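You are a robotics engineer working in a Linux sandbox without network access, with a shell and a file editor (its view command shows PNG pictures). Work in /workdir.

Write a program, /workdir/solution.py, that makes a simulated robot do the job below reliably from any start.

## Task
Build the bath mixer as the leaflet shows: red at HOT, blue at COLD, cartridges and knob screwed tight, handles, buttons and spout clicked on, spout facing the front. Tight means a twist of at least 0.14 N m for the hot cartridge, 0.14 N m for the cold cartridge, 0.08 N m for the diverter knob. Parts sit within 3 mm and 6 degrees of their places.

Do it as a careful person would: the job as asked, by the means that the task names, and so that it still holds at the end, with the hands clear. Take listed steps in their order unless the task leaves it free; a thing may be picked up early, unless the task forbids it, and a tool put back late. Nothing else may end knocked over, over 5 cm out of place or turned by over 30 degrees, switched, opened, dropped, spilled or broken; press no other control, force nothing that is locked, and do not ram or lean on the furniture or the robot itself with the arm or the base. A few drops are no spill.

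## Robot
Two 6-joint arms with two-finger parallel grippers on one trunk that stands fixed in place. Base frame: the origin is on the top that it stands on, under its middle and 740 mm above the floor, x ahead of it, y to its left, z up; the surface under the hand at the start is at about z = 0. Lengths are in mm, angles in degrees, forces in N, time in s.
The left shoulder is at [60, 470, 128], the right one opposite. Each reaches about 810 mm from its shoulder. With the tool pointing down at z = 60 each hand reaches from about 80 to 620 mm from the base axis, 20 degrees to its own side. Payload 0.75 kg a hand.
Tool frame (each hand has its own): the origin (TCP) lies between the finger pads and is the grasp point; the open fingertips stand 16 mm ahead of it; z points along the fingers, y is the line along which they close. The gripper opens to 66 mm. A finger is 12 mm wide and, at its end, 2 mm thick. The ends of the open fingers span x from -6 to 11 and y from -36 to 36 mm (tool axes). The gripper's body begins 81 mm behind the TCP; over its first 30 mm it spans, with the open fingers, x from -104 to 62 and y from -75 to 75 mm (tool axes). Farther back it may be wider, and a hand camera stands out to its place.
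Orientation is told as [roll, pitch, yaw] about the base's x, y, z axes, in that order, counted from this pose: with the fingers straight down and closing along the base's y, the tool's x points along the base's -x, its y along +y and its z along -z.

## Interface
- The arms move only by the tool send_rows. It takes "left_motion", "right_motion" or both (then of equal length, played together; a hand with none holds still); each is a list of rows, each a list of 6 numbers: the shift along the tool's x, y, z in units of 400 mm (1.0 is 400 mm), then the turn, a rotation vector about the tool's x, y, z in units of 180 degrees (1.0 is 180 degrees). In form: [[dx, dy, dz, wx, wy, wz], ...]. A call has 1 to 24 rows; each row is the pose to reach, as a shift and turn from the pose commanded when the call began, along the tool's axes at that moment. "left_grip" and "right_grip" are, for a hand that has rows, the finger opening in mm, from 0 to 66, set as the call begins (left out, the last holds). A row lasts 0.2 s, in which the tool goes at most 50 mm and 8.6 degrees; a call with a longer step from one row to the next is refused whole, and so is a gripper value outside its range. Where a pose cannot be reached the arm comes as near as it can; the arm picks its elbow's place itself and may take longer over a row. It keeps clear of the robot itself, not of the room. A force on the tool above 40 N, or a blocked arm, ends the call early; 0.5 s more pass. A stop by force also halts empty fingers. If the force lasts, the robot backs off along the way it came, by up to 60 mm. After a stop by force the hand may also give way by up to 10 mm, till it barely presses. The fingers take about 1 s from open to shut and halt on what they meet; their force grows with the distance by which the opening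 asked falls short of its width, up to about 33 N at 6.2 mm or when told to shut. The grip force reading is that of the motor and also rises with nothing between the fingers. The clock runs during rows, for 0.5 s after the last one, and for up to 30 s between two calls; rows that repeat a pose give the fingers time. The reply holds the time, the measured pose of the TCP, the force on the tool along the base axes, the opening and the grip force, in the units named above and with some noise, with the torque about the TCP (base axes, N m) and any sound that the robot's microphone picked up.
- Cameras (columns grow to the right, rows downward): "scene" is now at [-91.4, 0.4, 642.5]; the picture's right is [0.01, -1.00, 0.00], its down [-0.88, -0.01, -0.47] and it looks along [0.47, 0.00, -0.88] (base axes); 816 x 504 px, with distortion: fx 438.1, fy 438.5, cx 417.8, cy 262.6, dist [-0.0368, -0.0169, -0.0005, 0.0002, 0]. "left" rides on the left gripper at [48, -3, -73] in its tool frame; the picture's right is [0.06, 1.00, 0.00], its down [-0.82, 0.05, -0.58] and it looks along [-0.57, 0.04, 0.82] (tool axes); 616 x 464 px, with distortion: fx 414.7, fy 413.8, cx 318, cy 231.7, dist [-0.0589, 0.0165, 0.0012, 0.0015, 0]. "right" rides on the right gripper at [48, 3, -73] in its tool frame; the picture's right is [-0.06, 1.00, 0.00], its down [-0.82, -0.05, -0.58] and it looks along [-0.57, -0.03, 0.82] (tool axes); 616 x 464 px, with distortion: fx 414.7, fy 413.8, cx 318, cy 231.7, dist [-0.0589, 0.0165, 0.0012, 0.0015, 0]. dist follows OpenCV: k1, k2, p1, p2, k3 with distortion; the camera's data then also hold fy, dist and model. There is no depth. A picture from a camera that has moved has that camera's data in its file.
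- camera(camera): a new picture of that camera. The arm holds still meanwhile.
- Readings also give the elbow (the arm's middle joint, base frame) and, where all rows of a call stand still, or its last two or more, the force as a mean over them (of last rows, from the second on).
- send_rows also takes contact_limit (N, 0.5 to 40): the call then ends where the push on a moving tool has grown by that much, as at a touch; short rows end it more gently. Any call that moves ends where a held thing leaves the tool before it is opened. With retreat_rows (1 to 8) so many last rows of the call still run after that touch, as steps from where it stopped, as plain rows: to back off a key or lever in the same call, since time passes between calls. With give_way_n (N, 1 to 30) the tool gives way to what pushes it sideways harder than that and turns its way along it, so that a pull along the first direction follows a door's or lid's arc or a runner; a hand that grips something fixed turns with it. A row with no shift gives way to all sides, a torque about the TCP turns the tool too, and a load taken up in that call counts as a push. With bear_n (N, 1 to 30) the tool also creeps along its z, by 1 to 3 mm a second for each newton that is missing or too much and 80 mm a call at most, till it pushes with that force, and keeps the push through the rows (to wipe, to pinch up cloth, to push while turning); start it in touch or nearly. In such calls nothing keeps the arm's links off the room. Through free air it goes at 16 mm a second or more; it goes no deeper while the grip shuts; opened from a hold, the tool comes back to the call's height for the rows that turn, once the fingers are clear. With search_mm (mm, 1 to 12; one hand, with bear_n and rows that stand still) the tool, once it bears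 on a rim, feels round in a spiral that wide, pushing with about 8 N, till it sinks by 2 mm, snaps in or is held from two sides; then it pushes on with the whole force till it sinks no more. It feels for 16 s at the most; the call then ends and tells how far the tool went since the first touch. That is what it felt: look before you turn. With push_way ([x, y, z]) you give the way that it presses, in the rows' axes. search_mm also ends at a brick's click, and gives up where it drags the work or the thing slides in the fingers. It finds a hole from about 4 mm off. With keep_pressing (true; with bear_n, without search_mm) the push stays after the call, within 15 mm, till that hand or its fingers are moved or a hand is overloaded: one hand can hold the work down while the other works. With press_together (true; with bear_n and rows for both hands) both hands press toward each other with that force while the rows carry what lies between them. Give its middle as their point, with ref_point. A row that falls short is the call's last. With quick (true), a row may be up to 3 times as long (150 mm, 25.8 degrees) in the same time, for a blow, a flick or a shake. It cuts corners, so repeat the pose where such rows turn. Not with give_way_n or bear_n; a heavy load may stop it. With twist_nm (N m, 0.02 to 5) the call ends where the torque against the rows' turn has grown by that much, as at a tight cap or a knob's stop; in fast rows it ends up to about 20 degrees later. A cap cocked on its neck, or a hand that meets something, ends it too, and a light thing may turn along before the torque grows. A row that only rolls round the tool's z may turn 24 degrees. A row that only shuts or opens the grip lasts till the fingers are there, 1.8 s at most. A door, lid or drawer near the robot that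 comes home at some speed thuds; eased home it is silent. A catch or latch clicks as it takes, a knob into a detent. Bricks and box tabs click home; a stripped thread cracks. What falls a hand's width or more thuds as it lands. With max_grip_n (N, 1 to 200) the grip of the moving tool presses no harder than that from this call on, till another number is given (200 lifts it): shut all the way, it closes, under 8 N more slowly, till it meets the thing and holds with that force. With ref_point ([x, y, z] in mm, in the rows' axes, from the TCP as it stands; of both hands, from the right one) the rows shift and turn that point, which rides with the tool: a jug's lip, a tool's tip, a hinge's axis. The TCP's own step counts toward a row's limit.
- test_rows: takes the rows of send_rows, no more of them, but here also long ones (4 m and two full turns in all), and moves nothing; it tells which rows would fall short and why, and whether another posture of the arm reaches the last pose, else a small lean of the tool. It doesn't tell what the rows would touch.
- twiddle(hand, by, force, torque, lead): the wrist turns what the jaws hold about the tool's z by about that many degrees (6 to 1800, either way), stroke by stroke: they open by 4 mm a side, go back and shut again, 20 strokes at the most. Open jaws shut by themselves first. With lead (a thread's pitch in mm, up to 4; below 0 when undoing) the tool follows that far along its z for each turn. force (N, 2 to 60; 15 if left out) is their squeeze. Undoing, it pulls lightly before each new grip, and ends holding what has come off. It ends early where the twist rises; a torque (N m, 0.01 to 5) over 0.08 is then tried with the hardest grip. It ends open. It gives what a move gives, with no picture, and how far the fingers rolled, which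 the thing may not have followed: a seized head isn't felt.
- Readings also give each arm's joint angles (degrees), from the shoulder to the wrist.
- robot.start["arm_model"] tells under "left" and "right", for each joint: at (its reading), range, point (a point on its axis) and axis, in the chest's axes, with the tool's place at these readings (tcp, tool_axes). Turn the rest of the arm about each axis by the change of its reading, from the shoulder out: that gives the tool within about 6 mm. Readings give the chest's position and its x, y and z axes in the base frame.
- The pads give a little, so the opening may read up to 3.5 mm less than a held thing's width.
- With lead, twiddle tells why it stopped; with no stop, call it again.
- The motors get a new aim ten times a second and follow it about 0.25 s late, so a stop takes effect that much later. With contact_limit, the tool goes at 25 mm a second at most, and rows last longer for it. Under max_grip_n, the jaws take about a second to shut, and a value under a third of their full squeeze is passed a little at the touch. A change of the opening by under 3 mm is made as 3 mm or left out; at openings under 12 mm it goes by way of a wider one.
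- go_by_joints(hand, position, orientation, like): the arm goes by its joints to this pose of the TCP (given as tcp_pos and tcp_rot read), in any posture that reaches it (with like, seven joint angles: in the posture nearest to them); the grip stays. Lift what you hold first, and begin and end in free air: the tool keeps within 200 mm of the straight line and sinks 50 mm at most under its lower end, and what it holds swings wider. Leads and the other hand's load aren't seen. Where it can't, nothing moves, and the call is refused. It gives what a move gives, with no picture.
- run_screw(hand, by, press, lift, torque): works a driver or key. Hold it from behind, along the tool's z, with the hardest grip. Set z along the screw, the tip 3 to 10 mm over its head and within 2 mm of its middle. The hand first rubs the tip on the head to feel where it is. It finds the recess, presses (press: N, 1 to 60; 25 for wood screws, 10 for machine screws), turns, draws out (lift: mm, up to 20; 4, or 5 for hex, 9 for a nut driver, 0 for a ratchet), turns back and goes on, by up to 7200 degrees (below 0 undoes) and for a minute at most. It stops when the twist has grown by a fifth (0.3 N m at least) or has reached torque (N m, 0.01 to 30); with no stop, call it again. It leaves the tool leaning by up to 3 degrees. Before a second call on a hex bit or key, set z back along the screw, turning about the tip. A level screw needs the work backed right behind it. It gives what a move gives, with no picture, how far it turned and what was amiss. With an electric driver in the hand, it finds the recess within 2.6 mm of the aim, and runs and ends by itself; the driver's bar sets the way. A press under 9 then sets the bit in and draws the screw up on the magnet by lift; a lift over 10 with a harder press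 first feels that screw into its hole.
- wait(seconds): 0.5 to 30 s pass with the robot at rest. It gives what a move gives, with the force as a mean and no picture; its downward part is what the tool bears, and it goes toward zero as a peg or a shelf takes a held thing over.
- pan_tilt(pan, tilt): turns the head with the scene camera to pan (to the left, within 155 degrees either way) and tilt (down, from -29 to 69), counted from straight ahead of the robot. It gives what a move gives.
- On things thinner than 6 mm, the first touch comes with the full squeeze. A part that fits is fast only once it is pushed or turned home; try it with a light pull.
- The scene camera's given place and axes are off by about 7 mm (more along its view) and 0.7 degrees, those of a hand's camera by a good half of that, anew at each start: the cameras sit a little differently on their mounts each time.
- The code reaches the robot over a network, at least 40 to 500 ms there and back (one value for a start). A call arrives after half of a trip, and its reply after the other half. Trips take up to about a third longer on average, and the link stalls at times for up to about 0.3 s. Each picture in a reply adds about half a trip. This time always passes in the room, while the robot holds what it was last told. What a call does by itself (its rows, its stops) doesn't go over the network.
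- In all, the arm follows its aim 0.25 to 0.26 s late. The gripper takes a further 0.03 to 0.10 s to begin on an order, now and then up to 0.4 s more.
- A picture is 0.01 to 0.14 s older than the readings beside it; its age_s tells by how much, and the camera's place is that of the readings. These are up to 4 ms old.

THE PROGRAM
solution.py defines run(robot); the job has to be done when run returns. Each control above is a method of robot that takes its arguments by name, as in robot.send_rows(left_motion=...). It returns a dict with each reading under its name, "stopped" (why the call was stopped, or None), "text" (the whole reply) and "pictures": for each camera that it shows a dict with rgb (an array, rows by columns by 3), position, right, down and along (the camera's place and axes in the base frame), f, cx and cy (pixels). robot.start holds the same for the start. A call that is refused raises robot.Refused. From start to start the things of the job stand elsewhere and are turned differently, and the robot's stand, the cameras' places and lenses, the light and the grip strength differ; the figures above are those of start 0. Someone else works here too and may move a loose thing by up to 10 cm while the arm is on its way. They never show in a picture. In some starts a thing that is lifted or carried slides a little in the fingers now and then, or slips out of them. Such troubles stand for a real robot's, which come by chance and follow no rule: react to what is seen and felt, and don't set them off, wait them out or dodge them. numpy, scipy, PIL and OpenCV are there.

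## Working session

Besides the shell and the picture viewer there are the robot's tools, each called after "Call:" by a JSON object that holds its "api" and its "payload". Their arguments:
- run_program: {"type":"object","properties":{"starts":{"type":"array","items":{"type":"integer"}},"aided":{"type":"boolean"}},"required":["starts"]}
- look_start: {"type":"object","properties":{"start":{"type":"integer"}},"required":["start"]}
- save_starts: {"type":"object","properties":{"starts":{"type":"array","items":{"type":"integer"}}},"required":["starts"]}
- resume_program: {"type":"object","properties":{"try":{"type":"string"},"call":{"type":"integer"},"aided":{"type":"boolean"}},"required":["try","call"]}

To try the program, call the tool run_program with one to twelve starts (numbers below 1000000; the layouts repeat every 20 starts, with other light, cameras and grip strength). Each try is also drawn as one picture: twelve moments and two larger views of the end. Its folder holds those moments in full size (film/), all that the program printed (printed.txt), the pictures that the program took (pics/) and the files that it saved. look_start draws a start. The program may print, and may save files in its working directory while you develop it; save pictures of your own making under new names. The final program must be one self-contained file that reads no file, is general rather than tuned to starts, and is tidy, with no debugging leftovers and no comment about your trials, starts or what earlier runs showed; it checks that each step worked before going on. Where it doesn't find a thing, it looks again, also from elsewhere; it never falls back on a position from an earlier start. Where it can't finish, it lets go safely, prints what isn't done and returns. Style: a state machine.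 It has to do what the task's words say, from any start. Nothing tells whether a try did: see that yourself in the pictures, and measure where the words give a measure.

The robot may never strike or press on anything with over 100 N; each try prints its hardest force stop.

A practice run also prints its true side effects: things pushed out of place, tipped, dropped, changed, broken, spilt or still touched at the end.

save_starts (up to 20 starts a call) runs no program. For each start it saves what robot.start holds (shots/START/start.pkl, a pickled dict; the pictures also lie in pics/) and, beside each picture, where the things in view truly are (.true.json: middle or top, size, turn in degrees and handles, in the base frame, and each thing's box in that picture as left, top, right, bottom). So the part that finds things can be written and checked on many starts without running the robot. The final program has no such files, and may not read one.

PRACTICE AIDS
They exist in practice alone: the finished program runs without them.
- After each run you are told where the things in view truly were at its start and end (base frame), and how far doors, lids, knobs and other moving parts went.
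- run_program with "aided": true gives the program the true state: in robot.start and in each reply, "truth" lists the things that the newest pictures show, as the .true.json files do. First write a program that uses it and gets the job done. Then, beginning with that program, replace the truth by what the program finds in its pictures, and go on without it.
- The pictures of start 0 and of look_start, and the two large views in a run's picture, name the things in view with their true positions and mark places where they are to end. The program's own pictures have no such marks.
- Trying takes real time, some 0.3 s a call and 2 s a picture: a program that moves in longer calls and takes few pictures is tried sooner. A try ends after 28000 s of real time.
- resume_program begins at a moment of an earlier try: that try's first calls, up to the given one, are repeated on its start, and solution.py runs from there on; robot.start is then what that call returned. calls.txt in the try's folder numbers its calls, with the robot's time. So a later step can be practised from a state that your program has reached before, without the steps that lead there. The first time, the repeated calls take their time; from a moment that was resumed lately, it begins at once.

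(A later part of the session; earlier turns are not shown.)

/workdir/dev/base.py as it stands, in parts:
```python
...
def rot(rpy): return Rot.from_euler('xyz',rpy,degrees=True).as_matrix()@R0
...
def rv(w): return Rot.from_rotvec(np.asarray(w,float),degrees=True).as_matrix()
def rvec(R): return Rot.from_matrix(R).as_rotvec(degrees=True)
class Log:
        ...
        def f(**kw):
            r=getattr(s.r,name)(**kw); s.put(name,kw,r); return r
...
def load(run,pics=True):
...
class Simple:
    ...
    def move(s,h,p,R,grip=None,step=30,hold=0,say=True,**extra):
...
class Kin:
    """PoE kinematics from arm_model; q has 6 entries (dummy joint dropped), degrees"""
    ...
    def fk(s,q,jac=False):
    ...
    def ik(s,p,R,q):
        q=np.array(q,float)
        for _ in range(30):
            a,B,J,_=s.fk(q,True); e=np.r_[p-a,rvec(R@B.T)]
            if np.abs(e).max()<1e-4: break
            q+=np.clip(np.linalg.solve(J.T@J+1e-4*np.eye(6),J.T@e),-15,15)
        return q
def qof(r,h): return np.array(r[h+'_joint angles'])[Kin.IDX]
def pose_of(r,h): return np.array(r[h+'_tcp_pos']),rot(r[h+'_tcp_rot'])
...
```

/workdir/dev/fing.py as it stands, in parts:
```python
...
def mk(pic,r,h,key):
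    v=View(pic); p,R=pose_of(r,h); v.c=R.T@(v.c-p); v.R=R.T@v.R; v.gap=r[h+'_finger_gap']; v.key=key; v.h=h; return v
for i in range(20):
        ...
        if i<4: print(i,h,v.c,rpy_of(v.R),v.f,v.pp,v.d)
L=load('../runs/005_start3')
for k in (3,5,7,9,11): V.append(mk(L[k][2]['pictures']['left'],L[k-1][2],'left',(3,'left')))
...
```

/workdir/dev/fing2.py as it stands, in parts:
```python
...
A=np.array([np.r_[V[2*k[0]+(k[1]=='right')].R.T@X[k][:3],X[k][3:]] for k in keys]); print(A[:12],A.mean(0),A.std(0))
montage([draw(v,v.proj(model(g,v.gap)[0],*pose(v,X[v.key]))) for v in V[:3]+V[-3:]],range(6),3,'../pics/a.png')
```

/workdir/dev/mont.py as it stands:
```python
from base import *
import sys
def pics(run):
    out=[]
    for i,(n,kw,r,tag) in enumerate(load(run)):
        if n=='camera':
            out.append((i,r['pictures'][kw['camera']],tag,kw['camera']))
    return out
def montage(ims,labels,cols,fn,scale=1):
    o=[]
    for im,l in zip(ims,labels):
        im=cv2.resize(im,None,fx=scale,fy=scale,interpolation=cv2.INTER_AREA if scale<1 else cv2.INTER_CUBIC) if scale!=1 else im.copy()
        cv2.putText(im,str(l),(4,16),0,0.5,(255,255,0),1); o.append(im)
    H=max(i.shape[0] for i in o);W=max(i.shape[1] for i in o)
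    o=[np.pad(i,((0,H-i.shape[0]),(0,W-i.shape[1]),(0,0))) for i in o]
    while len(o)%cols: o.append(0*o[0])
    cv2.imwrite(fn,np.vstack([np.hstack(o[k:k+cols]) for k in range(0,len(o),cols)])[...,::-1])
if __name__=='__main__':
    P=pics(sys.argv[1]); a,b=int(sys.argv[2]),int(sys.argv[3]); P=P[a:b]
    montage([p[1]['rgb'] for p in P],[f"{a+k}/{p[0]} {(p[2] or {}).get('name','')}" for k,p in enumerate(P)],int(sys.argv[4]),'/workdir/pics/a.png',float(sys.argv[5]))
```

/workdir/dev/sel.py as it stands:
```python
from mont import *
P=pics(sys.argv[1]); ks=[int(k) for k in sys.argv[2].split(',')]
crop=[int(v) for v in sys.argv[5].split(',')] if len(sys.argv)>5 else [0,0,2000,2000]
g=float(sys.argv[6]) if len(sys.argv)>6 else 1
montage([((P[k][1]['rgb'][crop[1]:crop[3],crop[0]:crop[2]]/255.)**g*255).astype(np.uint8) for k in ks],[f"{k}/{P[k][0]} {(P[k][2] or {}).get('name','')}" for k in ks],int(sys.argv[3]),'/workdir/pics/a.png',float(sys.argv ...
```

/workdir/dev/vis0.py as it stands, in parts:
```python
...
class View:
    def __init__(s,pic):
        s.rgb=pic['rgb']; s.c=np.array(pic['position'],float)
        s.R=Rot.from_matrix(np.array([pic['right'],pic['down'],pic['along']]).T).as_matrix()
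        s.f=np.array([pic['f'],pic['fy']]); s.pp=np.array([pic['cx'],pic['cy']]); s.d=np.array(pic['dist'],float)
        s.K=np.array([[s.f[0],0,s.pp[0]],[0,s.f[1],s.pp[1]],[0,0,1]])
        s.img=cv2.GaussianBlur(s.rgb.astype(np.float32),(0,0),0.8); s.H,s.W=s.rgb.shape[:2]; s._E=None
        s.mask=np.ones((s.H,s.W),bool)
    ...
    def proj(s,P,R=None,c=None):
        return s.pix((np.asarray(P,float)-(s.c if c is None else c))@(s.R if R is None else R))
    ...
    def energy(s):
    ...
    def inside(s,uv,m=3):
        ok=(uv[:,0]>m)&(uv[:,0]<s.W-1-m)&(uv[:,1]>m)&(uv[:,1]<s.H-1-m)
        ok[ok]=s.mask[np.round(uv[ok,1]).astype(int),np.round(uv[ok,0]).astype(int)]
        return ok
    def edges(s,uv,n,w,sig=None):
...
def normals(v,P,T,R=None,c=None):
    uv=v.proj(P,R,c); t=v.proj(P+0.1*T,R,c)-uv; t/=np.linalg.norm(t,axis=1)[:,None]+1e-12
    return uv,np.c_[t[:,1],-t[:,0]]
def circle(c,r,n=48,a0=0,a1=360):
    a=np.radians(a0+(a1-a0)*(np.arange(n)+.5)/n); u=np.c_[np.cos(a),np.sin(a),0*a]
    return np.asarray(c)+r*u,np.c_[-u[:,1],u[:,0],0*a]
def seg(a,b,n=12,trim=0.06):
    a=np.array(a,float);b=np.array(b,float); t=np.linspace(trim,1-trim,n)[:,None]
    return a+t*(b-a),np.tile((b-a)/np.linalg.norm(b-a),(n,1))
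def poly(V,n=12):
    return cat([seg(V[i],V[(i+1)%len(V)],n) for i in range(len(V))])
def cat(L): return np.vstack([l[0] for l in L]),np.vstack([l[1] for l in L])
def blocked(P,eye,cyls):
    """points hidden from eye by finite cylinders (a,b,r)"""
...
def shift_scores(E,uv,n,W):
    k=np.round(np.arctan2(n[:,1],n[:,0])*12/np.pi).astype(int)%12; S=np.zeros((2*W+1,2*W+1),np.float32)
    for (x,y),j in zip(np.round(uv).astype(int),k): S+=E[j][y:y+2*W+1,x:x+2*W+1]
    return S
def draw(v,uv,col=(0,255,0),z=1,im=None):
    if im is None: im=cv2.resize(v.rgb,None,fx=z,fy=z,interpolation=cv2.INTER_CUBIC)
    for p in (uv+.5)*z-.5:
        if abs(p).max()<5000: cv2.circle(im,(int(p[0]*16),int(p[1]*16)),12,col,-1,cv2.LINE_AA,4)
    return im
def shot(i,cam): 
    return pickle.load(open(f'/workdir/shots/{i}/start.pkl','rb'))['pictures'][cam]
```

View /workdir/pics/a.png

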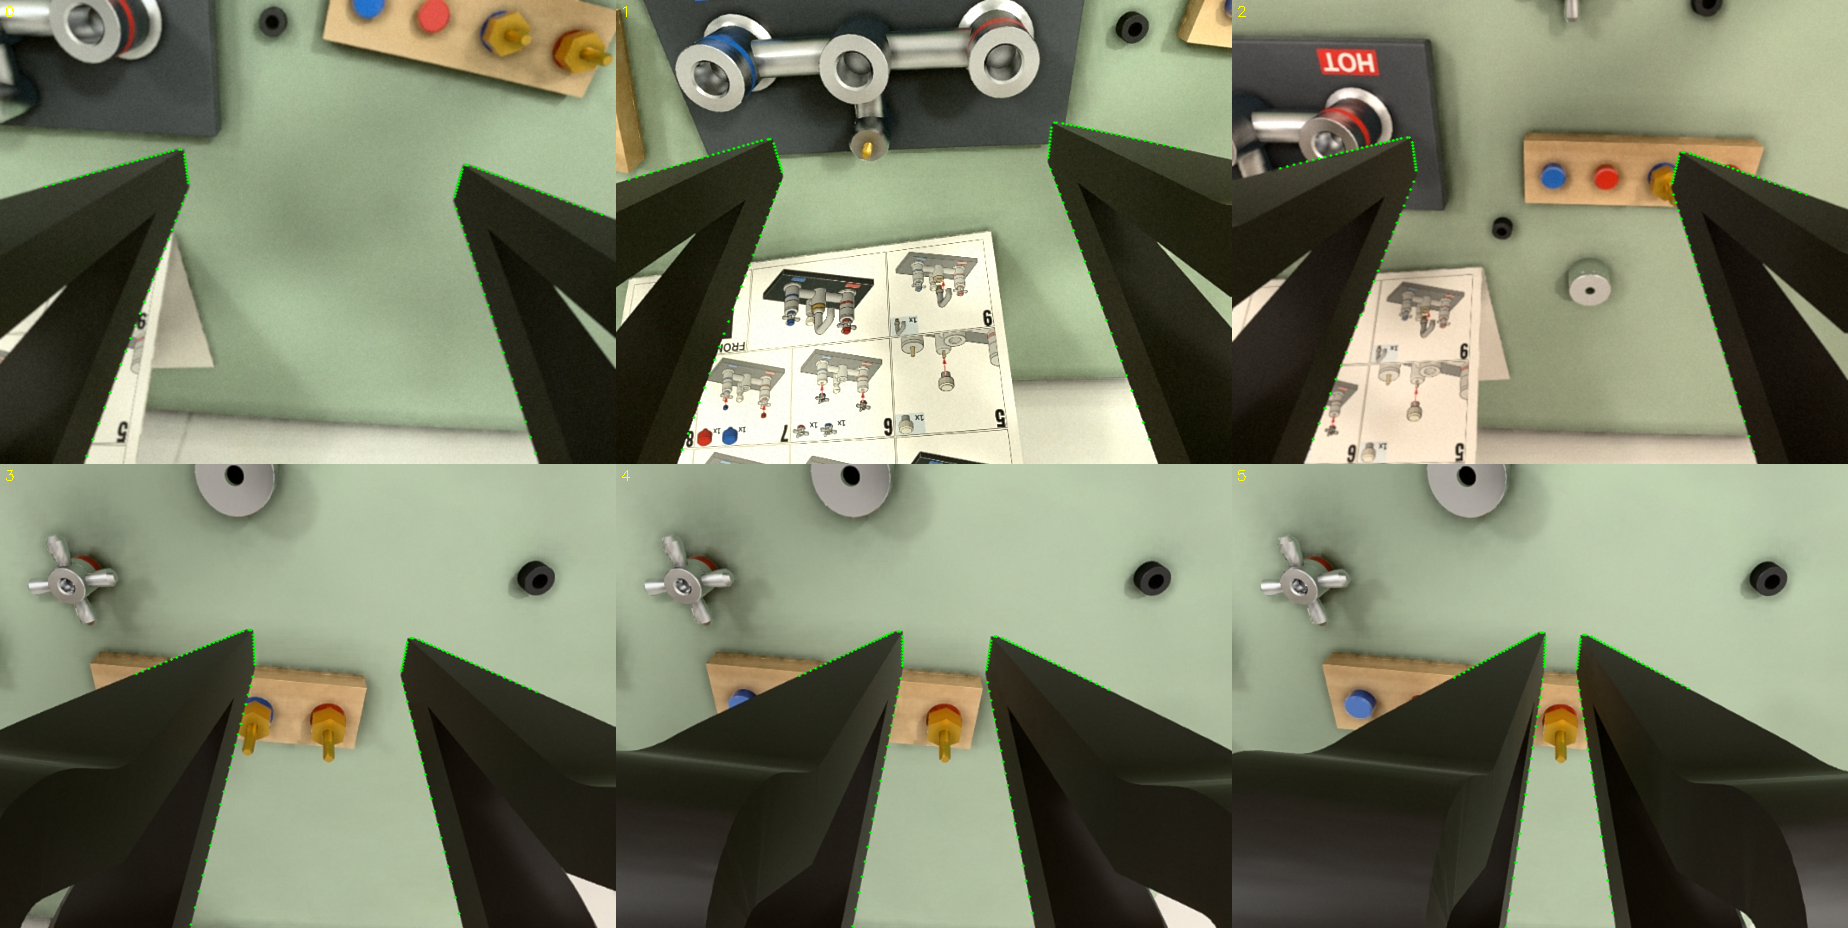

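```bash
cd /workdir/dev; cat >> vis0.py <<'E'
FING=np.array([[9.9,0.07,16],[0.13,-0.13,15.6],[9.9,1.7,16],[16.05,15.2,-15],[-22,6.05,-45]])
MOUNT={'left':(np.array([48.62,-2.91,-72.64]),np.array([[0.0599,0.9982,-0.0002],[-0.8168,0.0489,-0.5749],[-0.5739,0.0346,0.8182]]).T),
 'right':(np.array([48.46,2.32,-73.13]),np.array([[-0.0598,0.9982,0.0003],[-0.8168,-0.0487,-0.5748],[-0.5738,-0.0346,0.8183]]).T)}
MOUNT={h:(c,Rot.from_matrix(R).as_matrix()) for h,(c,R) in MOUNT.items()}
def finger_model(gap):
    out=[]
    for s in(1,-1):
        A,B,C,D,E=(FING+[0,gap/2,0])*[1,s,1]
        out+=[seg(A,B,10,.12),seg(A,C,2,.35),seg(C,D,24,.04),seg(B,E,24,.04)]
    return cat(out)
def fit_mount(v,h,gap):
    c0,R0_=MOUNT[h]; W=34; v.mask[:]=True; v._E=None; E=[np.pad(cv2.GaussianBlur(e,(0,0),1.5),W) for e in v.energy()]; v._E=None; best=[]
    P,T=finger_model(gap)
    for dz in range(-11,12,2):
        uv,n=normals(v,P,T,R0_,c0+dz*R0_[:,2]); ok=v.inside(uv)&(P[:,2]>0)
        S=shift_scores(E,uv[ok],n[ok],W); y,x=np.unravel_index(S.argmax(),S.shape); best.append((S.max(),dz,x-W,y-W))
    _,dz,x,y=max(best); X=np.r_[R0_@[-x*95/415,-y*95/415,dz],0,0,0]
    pose=lambda x:(rv(x[3:])@R0_,c0+x[:3])
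    for w in (6,3,2):
        uv,n=normals(v,P,T,*pose(X)); ok=v.inside(uv); d,s=v.edges(uv,n,w); ok&=s>3; q=(uv+n*d[:,None])[ok]; n=n[ok]
        def res(x):
            e=((v.proj(P[ok],*pose(x))-q)*n).sum(1)/0.4
            return np.r_[e/np.sqrt(1+np.abs(e)/2)/2,x/[3,3,4,.25,.25,.25]]
        X=least_squares(res,X).x
    return pose(X)
def finger_mask(v,gap,Rm,cm):
    m=np.zeros((v.H,v.W),np.uint8)
    for s in(1,-1):
        A,B,C,D,E=(FING+[0,gap/2,0])*[1,s,1]
        t=np.linspace(0,1,12)[:,None]
        uv=v.proj(np.vstack([E+(B-E)*t,A,C+(D-C)*t*1.25]),Rm,cm)
        uv=np.vstack([uv,[[308+s*700,uv[-1,1]],[308+s*700,900],[uv[0,0],900]]])
        cv2.fillPoly(m,[np.round(uv).astype(np.int32)],1)
    v.mask=cv2.dilate(m,np.ones((9,9),np.uint8))==0; v._E=None
def sil(a,b,r,eye,n=10,trim=.08):
    a=np.array(a,float);b=np.array(b,float);u=(b-a)/np.linalg.norm(b-a); e=eye-a; e=e-u*(e@u); d=np.linalg.norm(e); e/=d
    k=min(r/d,.99); w=np.cross(u,e)*np.sqrt(1-k*k)
    return [seg(a+r*(k*e+s*w),b+r*(k*e+s*w),n,trim) for s in(1,-1)]
def hand_views(run,mounts=None):
    L=load(run); last=L[0][2]; out=[]; mounts={}
    for h in('left','right'): mounts[h]=fit_mount(View(last['pictures'][h]),h,last[h+'_finger_gap'])
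    for i,(n,kw,r,tag) in enumerate(L):
        if 'left_tcp_pos' in r: last=r
        for h,pic in (r.get('pictures') or {}).items():
            if h=='scene': continue
            v=View(pic); Rm,cm=mounts[h]; v.h=h; v.i=i; v.tag=tag or {}; v.read=last; v.gap=last[h+'_finger_gap']; v.truth=r.get('truth')
            Rt=v.R@MOUNT[h][1].T; pt=v.c-Rt@MOUNT[h][0]; v.tool2=(pt,Rt); pt,Rt=v.tool=pose_of(last,h); v.mount=(Rm,cm)
            v.R=Rt@Rm; v.c=pt+Rt@cm; finger_mask(v,v.gap,Rm,cm); out.append(v)
    return out
def coarse(v,model,W=60,rolls=(-4,-2,0,2,4),dzs=(-12,-6,0,6,12)):
    E=[np.pad(cv2.GaussianBlur(e,(0,0),2),W) for e in v.energy()]; best=[]
    P,T=model(v.c)
    for ro in rolls:
        for dz in dzs:
            R=v.R@rv([0,0,ro]); c=v.c+dz*v.R[:,2]; uv,n=normals(v,P,T,R,c)
            ok=(uv[:,0]>0)&(uv[:,0]<v.W-1)&(uv[:,1]>0)&(uv[:,1]<v.H-1)
            if ok.sum()<20: continue
            S=shift_scores(E,uv[ok],n[ok],W); y,x=np.unravel_index(S.argmax(),S.shape); best.append((S.max(),ro,dz,x-W,y-W))
    if not best: return 0
    s,ro,dz,x,y=max(best); R=v.R@rv([0,0,ro]); c=v.c+dz*v.R[:,2]; uv=v.proj(P,R,c); ok=v.inside(uv)
    if ok.sum()<20: return 0
    q=uv[ok]+[x,y]
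    o=least_squares(lambda p:np.r_[(v.proj(P[ok],rv(p[3:])@R,c+p[:3])-q).ravel()/10,p/[5,5,5,2,2,2]],np.zeros(6)).x
    v.R=rv(o[3:])@R; v.c=c+o[:3]; return s
E
cat > body.py <<'E'
from vis0 import *
from mont import montage
G=dict(px=-5,py=92,zt=72,ro=21,rc=12.5,rb=10.5,zb=70,zt2=72,ro2=21,rc2=12,rb2=10,zb2=70,rf=28,zf=18,rr=21.3,zr0=49,zr1=56,x0=-64,x1=-45,y0=69,y1=113,zl=16,dx=45,dz=70,dr=13,rs=3,rho=2,fs=0,k1=0,cx=0,cy=0)
def parts(g,eye):
    px,py=g['px'],g['py']; o={}
    occ=[([px,s*py,16],[px,s*py,g['zt']],g['ro']) for s in(1,-1)]+[([px,0,16],[px,0,g['zt2']],g['ro2']),([px,-py,38],[px,py,38],13),([g['dx'],0,25],[g['dx'],0,g['dz']],g['dr']),([px,0,42],[g['dx'],0,42],9)]
    def add(k,c,free=False): o.setdefault(k,[]).append(c+(np.full(len(c[0]),free),))
    for s in(1,-1):
        c=lambda z:[px,s*py,z]
        add('ro',circle(c(g['zt']),g['ro']));add('rc',circle(c(g['zt']),g['rc'],32));add('rb',circle(c(g['zb']),g['rb'],32),True)
        add('rf',circle(c(g['zf']),g['rf']));add('r0',circle(c(g['zr0']),g['rr']));add('r1',circle(c(g['zr1']),g['rr']))
        add('lab',poly([[g['x0'],s*g['y0'],g['zl']],[g['x1'],s*g['y0'],g['zl']],[g['x1'],s*g['y1'],g['zl']],[g['x0'],s*g['y1'],g['zl']]],8))
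    add('ro2',circle([px,0,g['zt2']],g['ro2']));add('rc2',circle([px,0,g['zt2']],g['rc2'],32));add('rb2',circle([px,0,g['zb2']],g['rb2'],32),True)
    add('div',circle([g['dx'],0,g['dz']],g['dr'],32))
    for l in sil([g['dx'],0,g['dz']],[g['dx'],0,82],g['rs'],eye,4,.2): add('stud',l)
    r=g['rho']; X=72.5-r;Y=150-r;z=g['zl']-r
    for a,b,n in (([X,-Y,z],[X,Y,z],[1,0,0]),([-X,-Y,z],[-X,Y,z],[-1,0,0]),([-X,Y,z],[X,Y,z],[0,1,0]),([-X,-Y,z],[X,-Y,z],[0,-1,0])):
        ls=sil(a,b,r,eye,24,.03); l=max(ls,key=lambda l:(l[0][0]-a)@n*np.sign(r))
        add('plate',l+(),False); 
        if (eye-a)@n>-10: o['plate'][-1]=(l[0]+[0,0,5000],l[1],o['plate'][-1][2])
    lab=np.concatenate([[k]*len(c[0]) for k in o for c in o[k]]); P,T,F=[np.concatenate([c[i] for k in o for c in o[k]]) for i in range(3)]
    return P,T,F,lab,occ
def vis(g,eye):
    P,T,F,lab,occ=parts(g,eye); return (F|~blocked(P,eye,occ))&(P[:,2]<1000)
def lens(v,g):
    if not hasattr(v,'l0'): v.l0=(v.f.copy(),v.d.copy(),v.pp.copy())
    v.f=v.l0[0]*(1+g['fs']/100); v.d=v.l0[1]+[g['k1']/100,0,0,0,0]; v.pp=v.l0[2]+[g['cx'],g['cy']]
def solve(V,w,free):
    A=[]
    for v in V:
        lens(v,G); P,T,F,lab,_=parts(G,v.c); uv,n=normals(v,P,T); ok=vis(G,v.c)&v.inside(uv); d,s=v.edges(uv,n,w); ok&=s>2.5; A.append((ok,(uv+n*d[:,None])[ok],n[ok],lab[ok]))
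    def rs(v,a,g,x):
        lens(v,g); c=v.c+x[:3]; e=((v.proj(parts(g,c)[0][a[0]],rv(x[3:])@v.R,c)-a[1])*a[2]).sum(1); return e
    for it in range(3):
        n=len(free); H=np.zeros((n+6*len(V),)*2); b=np.zeros(len(H)); Es=[]
        for i,(v,a) in enumerate(zip(V,A)):
            e=rs(v,a,G,np.zeros(6)); Es.append(e); J=np.array([(rs(v,a,{**G,k:G[k]+.01},np.zeros(6))-e)/.01 for k in free]+[(rs(v,a,G,.01*x)-e)/.01 for x in np.eye(6)]).T
            wt=1/(1+(e/(w/5))**2); ix=np.r_[np.arange(n),n+6*i+np.arange(6)].astype(int); H[np.ix_(ix,ix)]+=J.T@(J*wt[:,None]); b[ix]+=J.T@(e*wt)
        d=-np.linalg.solve(H+np.eye(len(H))*0.05,b)
        for k,x in zip(free,d): G[k]+=x
        for i,v in enumerate(V): x=d[n+6*i:][:6]; v.c=v.c+x[:3]; v.R=rv(x[3:])@v.R
    e=np.concatenate(Es); lab=np.concatenate([a[3] for a in A])
    print(w,'mad',np.median(np.abs(e)).round(2),{str(k):float(np.median(np.abs(e[lab==k])).round(2)) for k in set(lab)})
def show(V,fn='../pics/a.png',cols=3):
    montage([draw(v,v.proj(parts(G,v.c)[0][vis(G,v.c)])) for v in V],[v.i for v in V],cols,fn)
if __name__=='__main__':
    V=[v for v in hand_views('../runs/005_start3') if v.tag.get('name')=='body']
    def model(eye):
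        P,T,F,lab,_=parts(G,eye); ok=vis(G,eye); return P[ok],T[ok]
    for v in V: v.c=v.c-[320,0,0]; print(v.i,coarse(v,model))
    for w in (10,7): solve(V,w,[])
    fr=[k for k in G if k not in('fs','k1','cx','cy','rho','zl')]
    for w in (8,6,5,4,3,3): solve(V,w,fr)
    print({k:round(float(x),2) for k,x in G.items()}); show(V[0:14:2][:6]); pickle.dump((G,V),open('/tmp/bv.pkl','wb'))
E
time python3 body.py
```

```text
105 158.07288
107 139.71484
109 135.57726
111 75.66348
113 173.32753
115 190.93433
117 97.32959
121 134.21584
123 104.01885
125 95.30654
127 52.86347
129 124.50839
131 156.4671
133 77.90479
10 mad 1.23 {'lab': 1.76, 'r0': 1.87, 'rb2': 2.09, 'ro': 0.76, 'rb': 0.89, 'r1': 1.46, 'stud': 1.71, 'ro2': 0.91, 'div': 2.74, 'plate': 2.85, 'rf': 1.1, 'rc': 0.96, 'rc2': 0.79}
7 mad 0.95 {'lab': 1.78, 'r0': 1.62, 'rb2': 1.98, 'ro': 0.67, 'rb': 0.83, 'r1': 1.19, 'stud': 1.23, 'ro2': 0.64, 'div': 2.04, 'plate': 1.47, 'rf': 0.95, 'rc': 0.71, 'rc2': 0.56}
8 mad 0.51 {'lab': 1.13, 'r0': 0.42, 'rb2': 0.43, 'ro': 0.61, 'rb': 0.33, 'r1': 0.31, 'stud': 1.43, 'ro2': 0.55, 'div': 2.08, 'plate': 0.64, 'rf': 0.48, 'rc': 0.34, 'rc2': 0.51}
6 mad 0.39 {'lab': 0.46, 'r0': 0.26, 'rb2': 0.32, 'ro': 0.57, 'rb': 0.29, 'r1': 0.22, 'stud': 1.06, 'ro2': 0.58, 'div': 1.56, 'plate': 0.86, 'rf': 0.32, 'rc': 0.3, 'rc2': 0.31}
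5 mad 0.34 {'lab': 0.3, 'r0': 0.22, 'rb2': 0.26, 'ro': 0.57, 'rb': 0.25, 'r1': 0.19, 'stud': 0.8, 'ro2': 0.52, 'div': 1.42, 'plate': 0.48, 'rf': 0.26, 'rc': 0.26, 'rc2': 0.23}
4 mad 0.29 {'lab': 0.21, 'r0': 0.22, 'rb2': 0.23, 'ro': 0.55, 'rb': 0.23, 'r1': 0.18, 'stud': 0.73, 'ro2': 0.5, 'div': 1.25, 'plate': 0.44, 'rf': 0.18, 'rc': 0.23, 'rc2': 0.18}
3 mad 0.25 {'lab': 0.14, 'r0': 0.2, 'rb2': 0.18, 'ro': 0.54, 'rb': 0.22, 'r1': 0.18, 'stud': 0.63, 'ro2': 0.44, 'div': 1.11, 'plate': 0.21, 'rf': 0.15, 'rc': 0.21, 'rc2': 0.15}
3 mad 0.24 {'lab': 0.16, 'r0': 0.2, 'rb2': 0.17, 'ro': 0.53, 'rb': 0.22, 'r1': 0.19, 'stud': 0.52, 'ro2': 0.41, 'div': 1.12, 'plate': 0.18, 'rf': 0.16, 'rc': 0.2, 'rc2': 0.14}
{'px': -12.43, 'py': 90.6, 'zt': 72.29, 'ro': 20.91, 'rc': 12.08, 'rb': 10.52, 'zb': 70.86, 'zt2': 72.24, 'ro2': 20.73, 'rc2': 12.13, 'rb2': 10.61, 'zb2': 70.61, 'rf': 27.1, 'zf': 19.76, 'rr': 21.18, 'zr0': 52.0, 'zr1': 58.02, 'x0': -71.71, 'x1': -51.14, 'y0': 68.35, 'y1': 112.9, 'zl': 16.0, 'dx': 36.53, 'dz': 70.95, 'dr': 12.74, 'rs': 2.71, 'rho': 2.0, 'fs': 0.0, 'k1': 0.0, 'cx': 0.0, 'cy': 0.0}
real	0m11.301s
user	0m11.003s
sys	0m0.492s
```

View /workdir/pics/a.png

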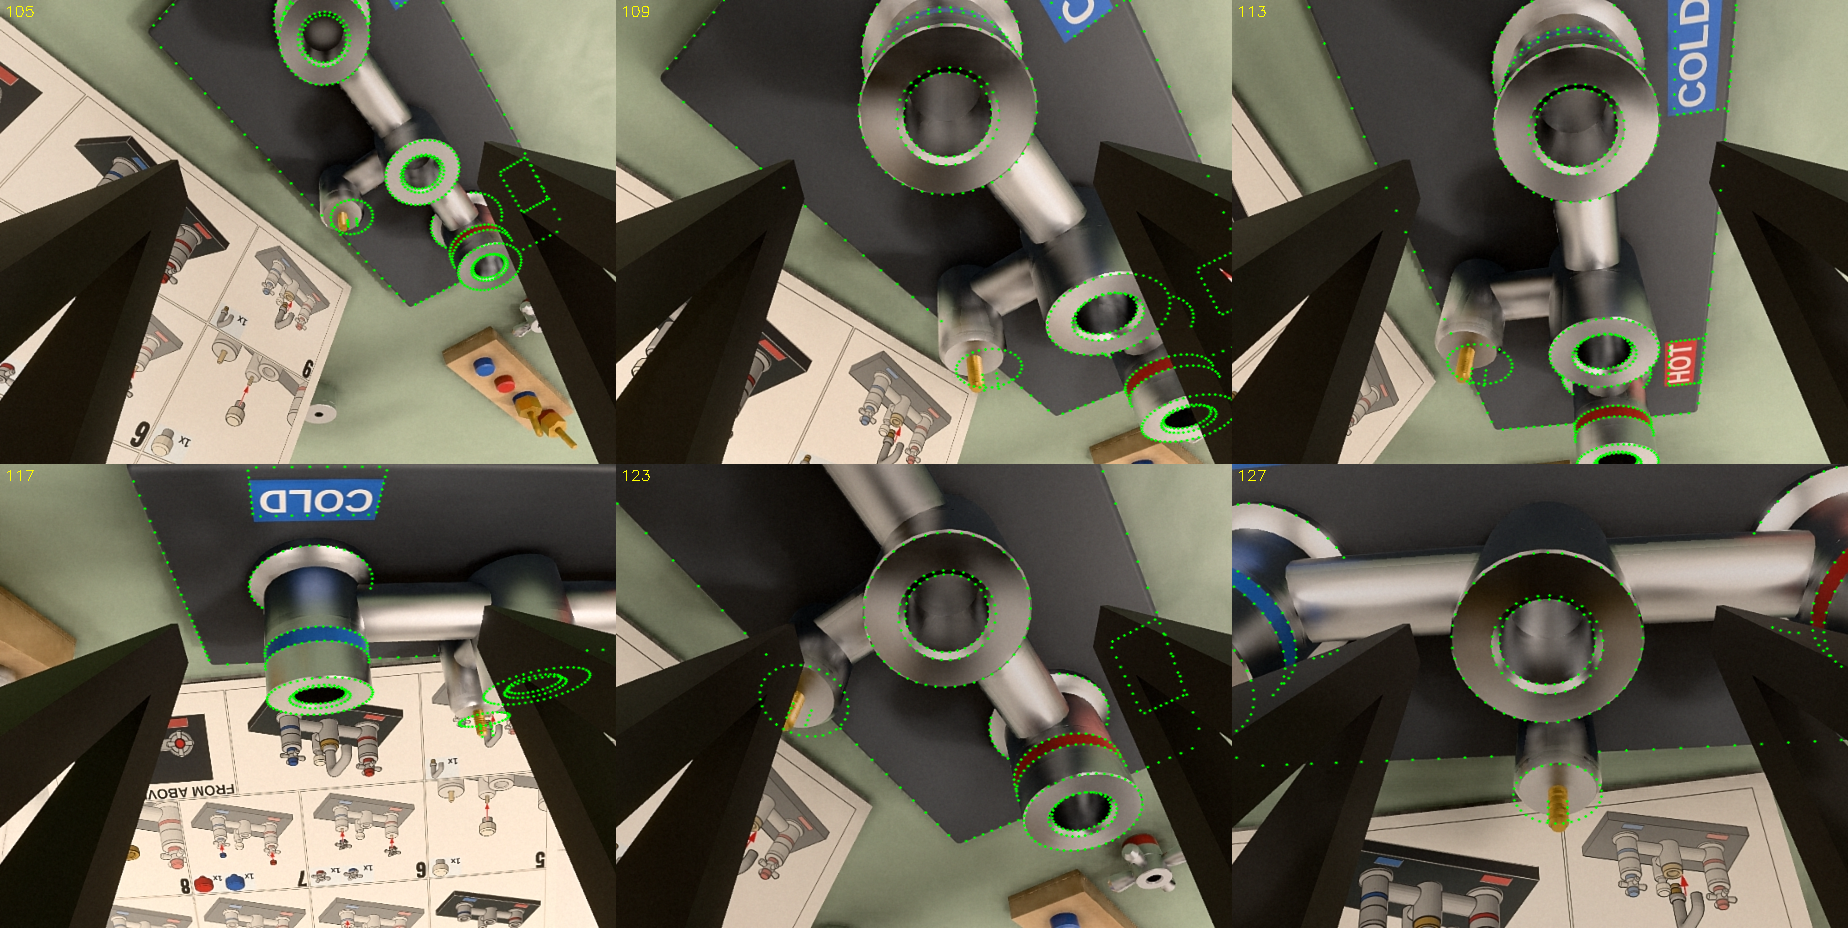

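```bash
cd /workdir/dev; cat > body2.py <<'E'
from body import *
import body
G0,V=pickle.load(open('/tmp/bv.pkl','rb')); G.update(G0); G.update(x0=-67.5,x1=-49.5,dx=42,dz=68,dr=12)
fr=[k for k in G if k not in('fs','k1','cx','cy','rho','zl')]
for w in (12,10,8,6,5,4,3,3): solve(V,w,fr)
print({k:round(float(x),2) for k,x in G.items()})
for w in (3,3,2): solve(V,w,fr+['fs','k1','cx','cy','rho'])
print({k:round(float(x),2) for k,x in G.items()}); show(V[0:14:2][:6]); pickle.dump((G,V),open('/tmp/bv2.pkl','wb'))
E
time python3 body2.py | cut -c1-500 | tail -6
```

```text
3 mad 0.23 {'r0': 0.18, 'lab': 0.1, 'rc2': 0.12, 'rc': 0.35, 'stud': 0.37, 'div': 0.19, 'ro': 0.44, 'plate': 0.18, 'rb': 0.25, 'r1': 0.17, 'ro2': 0.47, 'rb2': 0.14, 'rf': 0.14}
{'px': -12.49, 'py': 90.57, 'zt': 72.12, 'ro': 21.06, 'rc': 12.08, 'rb': 10.53, 'zb': 70.79, 'zt2': 72.23, 'ro2': 20.72, 'rc2': 12.12, 'rb2': 10.61, 'zb2': 70.6, 'rf': 27.12, 'zf': 19.76, 'rr': 21.23, 'zr0': 52.03, 'zr1': 58.04, 'x0': -66.87, 'x1': -48.62, 'y0': 68.36, 'y1': 112.83, 'zl': 16.0, 'dx': 42.86, 'dz': 63.33, 'dr': 12.05, 'rs': 2.91, 'rho': 2.0, 'fs': 0.0, 'k1': 0.0, 'cx': 0.0, 'cy': 0.0}
3 mad 0.21 {'r0': 0.18, 'lab': 0.08, 'rc2': 0.12, 'rc': 0.34, 'stud': 0.38, 'div': 0.19, 'ro': 0.45, 'plate': 0.13, 'rb': 0.24, 'r1': 0.16, 'ro2': 0.45, 'rb2': 0.15, 'rf': 0.11}
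3 mad 0.2 {'r0': 0.17, 'lab': 0.07, 'rc2': 0.13, 'rc': 0.34, 'stud': 0.32, 'div': 0.19, 'ro': 0.45, 'plate': 0.11, 'rb': 0.23, 'r1': 0.16, 'ro2': 0.45, 'rb2': 0.14, 'rf': 0.11}
2 mad 0.18 {'r0': 0.16, 'lab': 0.07, 'rc2': 0.11, 'rc': 0.3, 'stud': 0.27, 'div': 0.18, 'ro': 0.47, 'plate': 0.1, 'rb': 0.18, 'r1': 0.14, 'ro2': 0.37, 'rb2': 0.11, 'rf': 0.11}
{'px': -12.47, 'py': 90.2, 'zt': 71.75, 'ro': 20.97, 'rc': 12.04, 'rb': 10.5, 'zb': 70.34, 'zt2': 71.88, 'ro2': 20.55, 'rc2': 12.05, 'rb2': 10.55, 'zb2': 70.23, 'rf': 27.02, 'zf': 19.64, 'rr': 21.16, 'zr0': 51.77, 'zr1': 57.74, 'x0': -66.66, 'x1': -48.51, 'y0': 68.1, 'y1': 112.36, 'zl': 16.0, 'dx': 42.63, 'dz': 62.91, 'dr': 11.99, 'rs': 2.92, 'rho': 3.32, 'fs': -0.05, 'k1': -0.06, 'cx': -0.65, 'cy': -0.5}
real	0m17.914s
user	0m21.166s
sys	0m0.372s
```

View /workdir/pics/a.png

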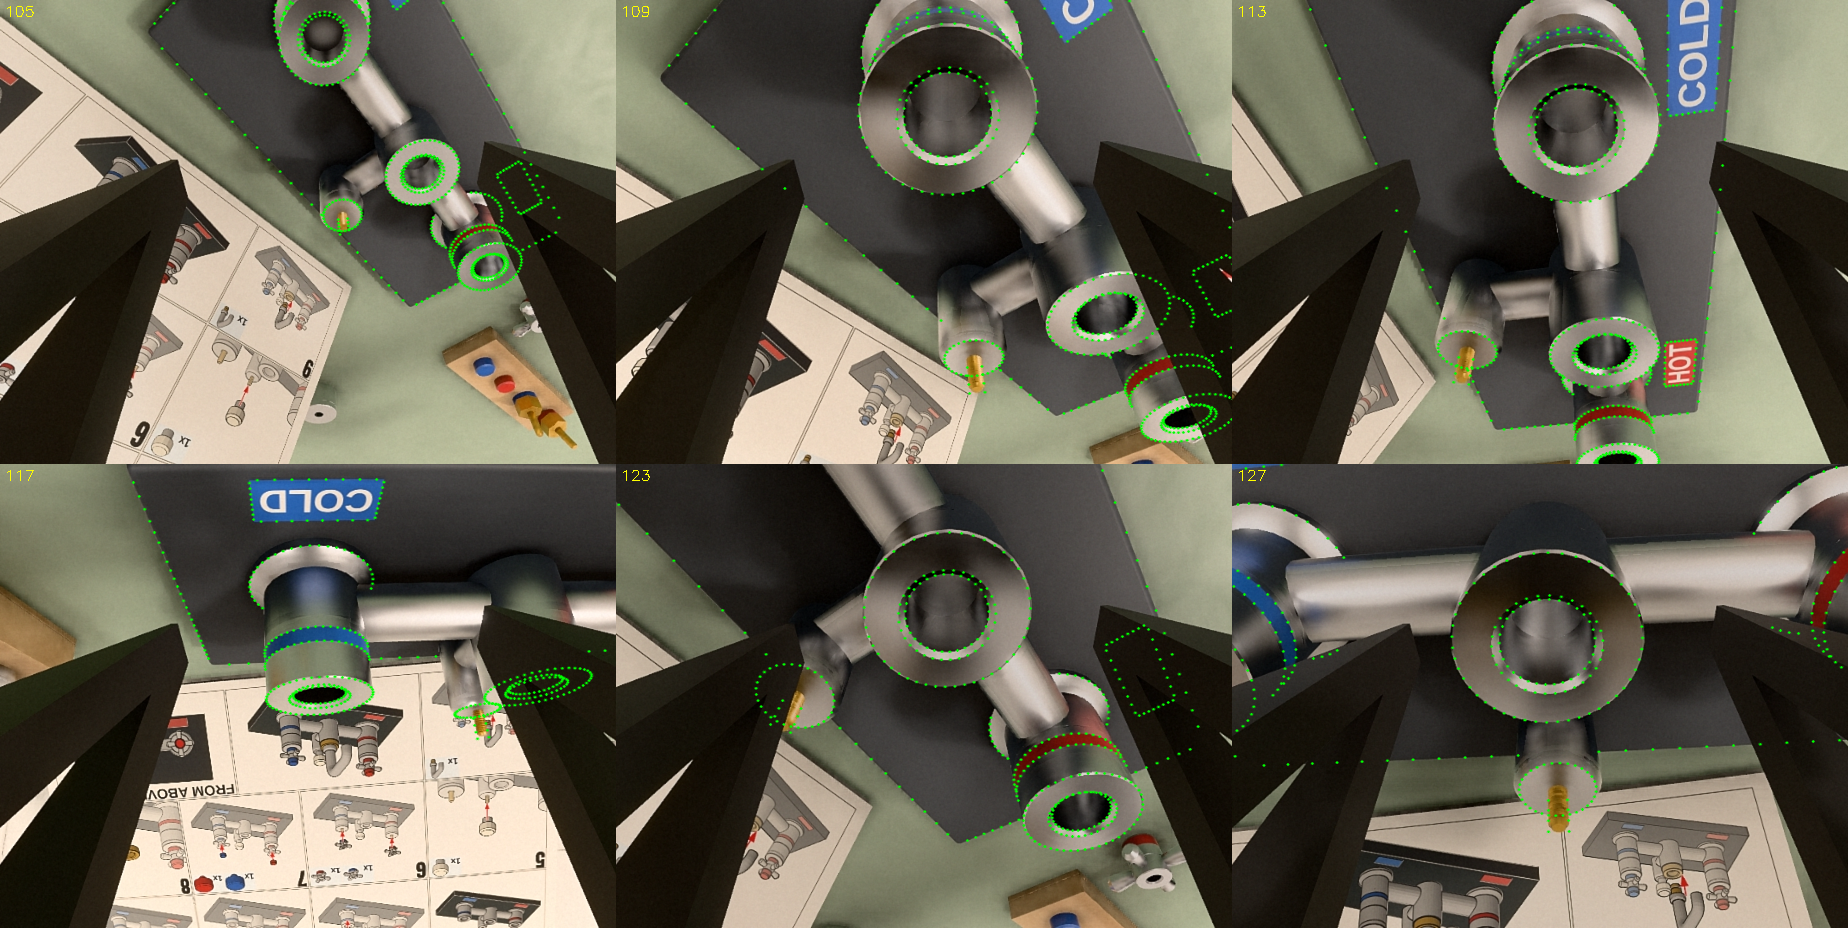

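```bash
cd /workdir/dev; sed -i "s/s.pp=np.array(\[pic\['cx'\],pic\['cy'\]\])/s.pp=np.array([pic['cx'],pic['cy']])-0.5/" vis0.py; cat > body3.py <<'E'
from body import *
G0,V=pickle.load(open('/tmp/bv2.pkl','rb')); G.update(G0)
o=[]
for v in V:
    if v.i in (113,115,117,127,131,133):
        im=cv2.resize(v.rgb,None,fx=8,fy=8,interpolation=cv2.INTER_CUBIC)
        for z,col in ((76,(255,0,0)),(78,(0,255,0))): draw(v,v.proj(circle([G['dx'],0,z],2.2,24)[0]),col,8,im)
        u=((v.proj(np.array([G['dx'],0,74]))+.5)*8).astype(int); o.append(im[max(u[1]-150,0):u[1]+150,u[0]-150:u[0]+150])
W=[]
for i in (0,4,11,13):
    v=View(shot(i,'scene')); c=[t for t in __import__('json').load(open(f'/workdir/shots/{i}/pics/000_scene.true.json'))['things'] if 'body' in t['name']][0]['centre']
    v.c=v.c-[c[0],c[1],5]; v.i=i
    def model(eye):
        P,T,F,lab,_=parts(G,eye); ok=vis(G,eye); return P[ok],T[ok]
    G['cx']=G['cy']=0;coarse(v,model,14,(-1,0,1),(-10,0,10))
    for w in (2,2): solve([v],w,[])
    im=cv2.resize(v.rgb,None,fx=8,fy=8,interpolation=cv2.INTER_CUBIC); draw(v,v.proj(model(v.c)[0]),(0,255,0),8,im)
    for z,col in ((0,(255,0,0)),(-6,(0,0,255))): draw(v,v.proj(seg([-71.5,-150,z],[-71.5,150,z],100)[0]),col,8,im)
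    u=((v.proj(np.array([-52,120,10]))+.5)*8).astype(int); o.append(im[u[1]-150:u[1]+150,u[0]-150:u[0]+150])
montage(o,range(10),5,'../pics/a.png')
st=load('../runs/005_start3',False)[0][2]; K=Kin(st,'right')
for v in V:
    Rt=v.R@v.mount[0].T; pt=v.c+[320,0,5]-Rt@v.mount[1]; q=qof(v.read,'right'); qr=K.ik(*v.tool,q)
    print(v.i,q,'dp',pt-v.tool[0],'dR',rvec(Rt@v.tool[1].T),'dq',K.ik(pt,Rt,q)-qr,'|',v.tool2[0]-v.tool[0],rvec(v.tool2[1]@v.tool[1].T))
E
python3 body3.py | grep -v mad
```

```text
105 [55.7 20.7 63.8 -0.1 96.7 -0.6] dp [-4.19  7.38 -0.16] dR [ 2.45 -0.81 -1.02] dq [ 0.65 -1.14  1.79  0.69 -3.14  1.71] | [-0.02  0.22 -0.28] [ 0.06 -0.01 -0.  ]
107 [55.7 21.5 77.3 -0.1 81.9 -0.6] dp [-4.08  8.29 -0.18] dR [ 2.42 -0.84 -1.04] dq [ 0.72 -0.81  1.31  0.66 -2.99  1.64] | [ 0.31  0.08 -0.08] [ 0.04 -0.01 -0.  ]
109 [55.7 22.9 81.7 -0.1 76.1 -0.5] dp [-4.27  8.64 -0.16] dR [ 2.51 -0.79 -1.07] dq [ 0.72 -0.76  1.25  0.77 -3.02  1.58] | [-0.05  0.1   0.14] [ 0.12  0.05 -0.03]
111 [55.7 23.  81.  -0.1 77.9 59.6] dp [-3.7   7.   -0.11] dR [ 2.46 -0.95 -1.12] dq [ 0.61 -1.    1.6   0.63 -3.17  1.56] | [-0.02 -0.06  0.17] [ 0.05  0.03 -0.02]
113 [ 55.7  23.   80.7  -0.2  78.3 -30.1] dp [-4.94  8.8  -0.42] dR [ 2.31 -0.82 -1.06] dq [ 0.85 -0.71  1.18  0.66 -2.86  1.74] | [ 0.08  0.27 -0.06] [ 0.01 -0.02  0.  ]
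115 [ 55.4  -7.4 130.8   0.5  23.3  -1. ] dp [-4.64  7.4   5.31] dR [ 2.68 -0.46 -0.84] dq [ 1.37 -0.69  0.65 -0.89 -2.45  3.28] | [-0.13  0.03  0.01] [-0.01  0.01 -0.01]
117 [ 79.4   8.5 111.  -40.5  57.8  94.6] dp [-10.12   8.45   0.44] dR [2.95 0.85 0.31] dq [ 1.16 -0.46  0.33  0.45 -1.95  2.09] | [-0.25 -0.33  0.06] [ 0.03 -0.03  0.01]
121 [ 61.3  49.6  15.7  -0.2 115.6  -0.1] dp [-3.91 10.11  7.12] dR [ 3.51 -1.14 -0.83] dq [ 0.64 -3.5   5.4   0.69 -5.54  1.74] | [0.37 0.31 0.95] [ 0.2  -0.01 -0.04]
123 [61.3 40.8 51.3 -0.2 91.1 -0.2] dp [-5.41  8.33 -0.04] dR [ 2.53 -0.6  -1.07] dq [ 0.66 -1.14  2.01  0.74 -3.38  1.69] | [0.24 0.31 0.1 ] [ 0.04  0.03 -0.02]
125 [61.2 40.6 56.4 -0.2 84.8 -0.2] dp [-5.57  8.95  0.08] dR [ 2.57 -0.61 -1.08] dq [ 0.72 -0.95  1.69  0.71 -3.29  1.69] | [-0.13  0.24  0.23] [ 0.07  0.01 -0.06]
127 [61.2 40.7 54.5 -0.1 87.2 59.7] dp [-4.96  7.3  -0.01] dR [ 2.57 -0.78 -1.06] dq [ 0.63 -1.37  2.44  0.57 -3.7   1.62] | [ 0.17 -0.1  -0.01] [ 0.07 -0.01 -0.04]
129 [ 61.2  40.7  53.6  -0.3  87.8 -29.9] dp [-5.98  8.98 -0.05] dR [ 2.52 -0.56 -1.01] dq [ 0.75 -0.98  1.75  0.74 -3.25  1.7 ] | [ 0.07  0.08 -0.05] [ 0.06  0.04 -0.  ]
131 [ 61.1   6.8 116.1   0.5  23.   -1.7] dp [-5.41  8.28  5.24] dR [ 2.83 -0.18 -0.7 ] dq [ 1.12 -0.43  0.58 -0.22 -2.74  2.36] | [ 0.23 -0.17 -0.3 ] [0.05 0.06 0.03]
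133 [ 80.9  21.3  94.5 -39.   58.4  88.6] dp [-10.25   8.94   0.99] dR [3.   0.87 0.39] dq [ 0.98 -0.38  0.31  0.35 -2.17  2.02] | [-0.19 -0.1  -0.03] [0.06 0.02 0.04]
```

View /workdir/pics/a.png

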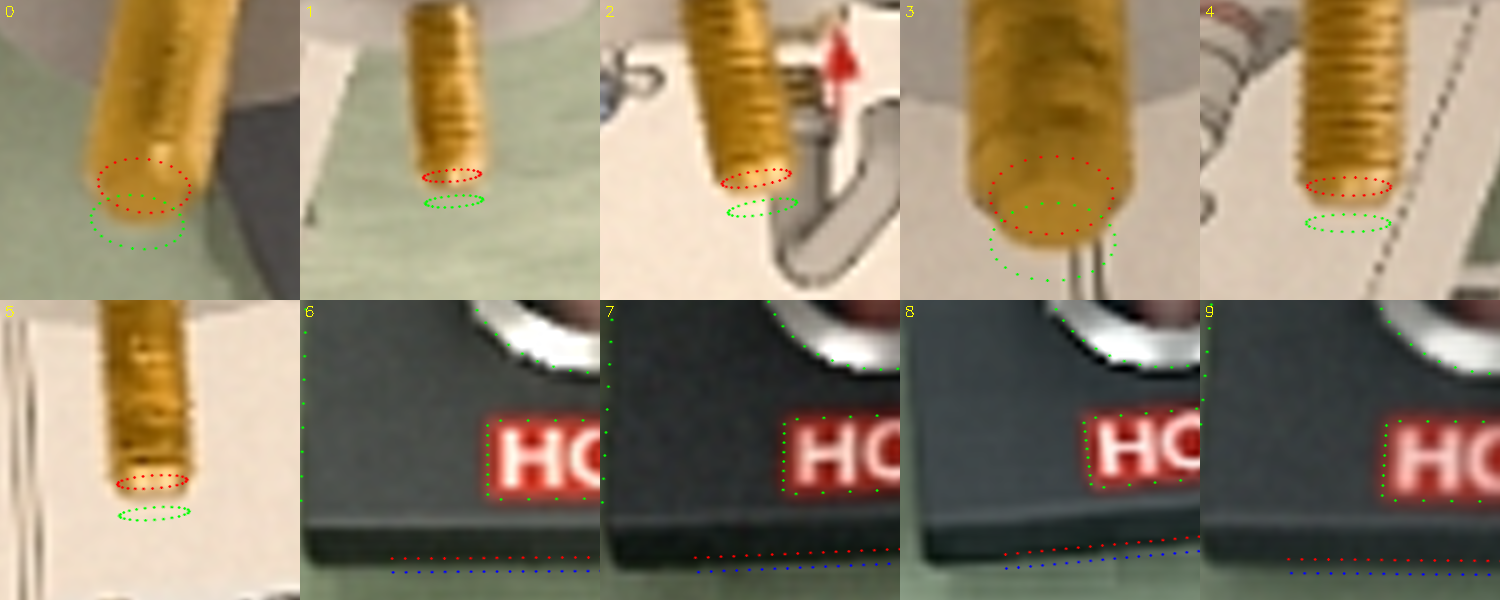

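```bash
cd /workdir
cat > solution.py <<'E'
import sys; sys.path.insert(0,'/workdir/dev')
from base import *
def run(robot):
    s=Simple(robot); st=robot.start
    b=[t for t in st['truth'] if 'body' in t['name']][0]['centre']
    h='right'; K=Kin(st,h)
    s.move('left',[250,400,250],[0,0,0],say=False)
    for P,pic in (([b[0]-12,b[1]-90,150],True),([b[0]-12,b[1]+60,150],True),([200,-300,60],False)):
        P=np.array(P,float); u=P[:2]-[60,-470]; yaw=np.degrees(np.arctan2(u[1],u[0]))
        s.move(h,[P[0],P[1],150],[0,0,yaw],say=False)
        r=s.move(h,P,[0,0,yaw],say=False)
        q0=K.ik(P,rot([0,0,yaw]),qof(r,h))
        for k,d in enumerate(list(range(1,8))+list(range(6,-8,-1))+list(range(-6,4))):
            q=q0+d*np.array([.07,.2,-.2,.1,.1,.1]); p,R=K.fk(q)
            s.move(h,p,R,hold=1,say=False); s.r.tag=dict(name='hyst',d=d)
            if pic and k%2==0: s.r.camera(camera=h)
E
```

```text
(no output)
```

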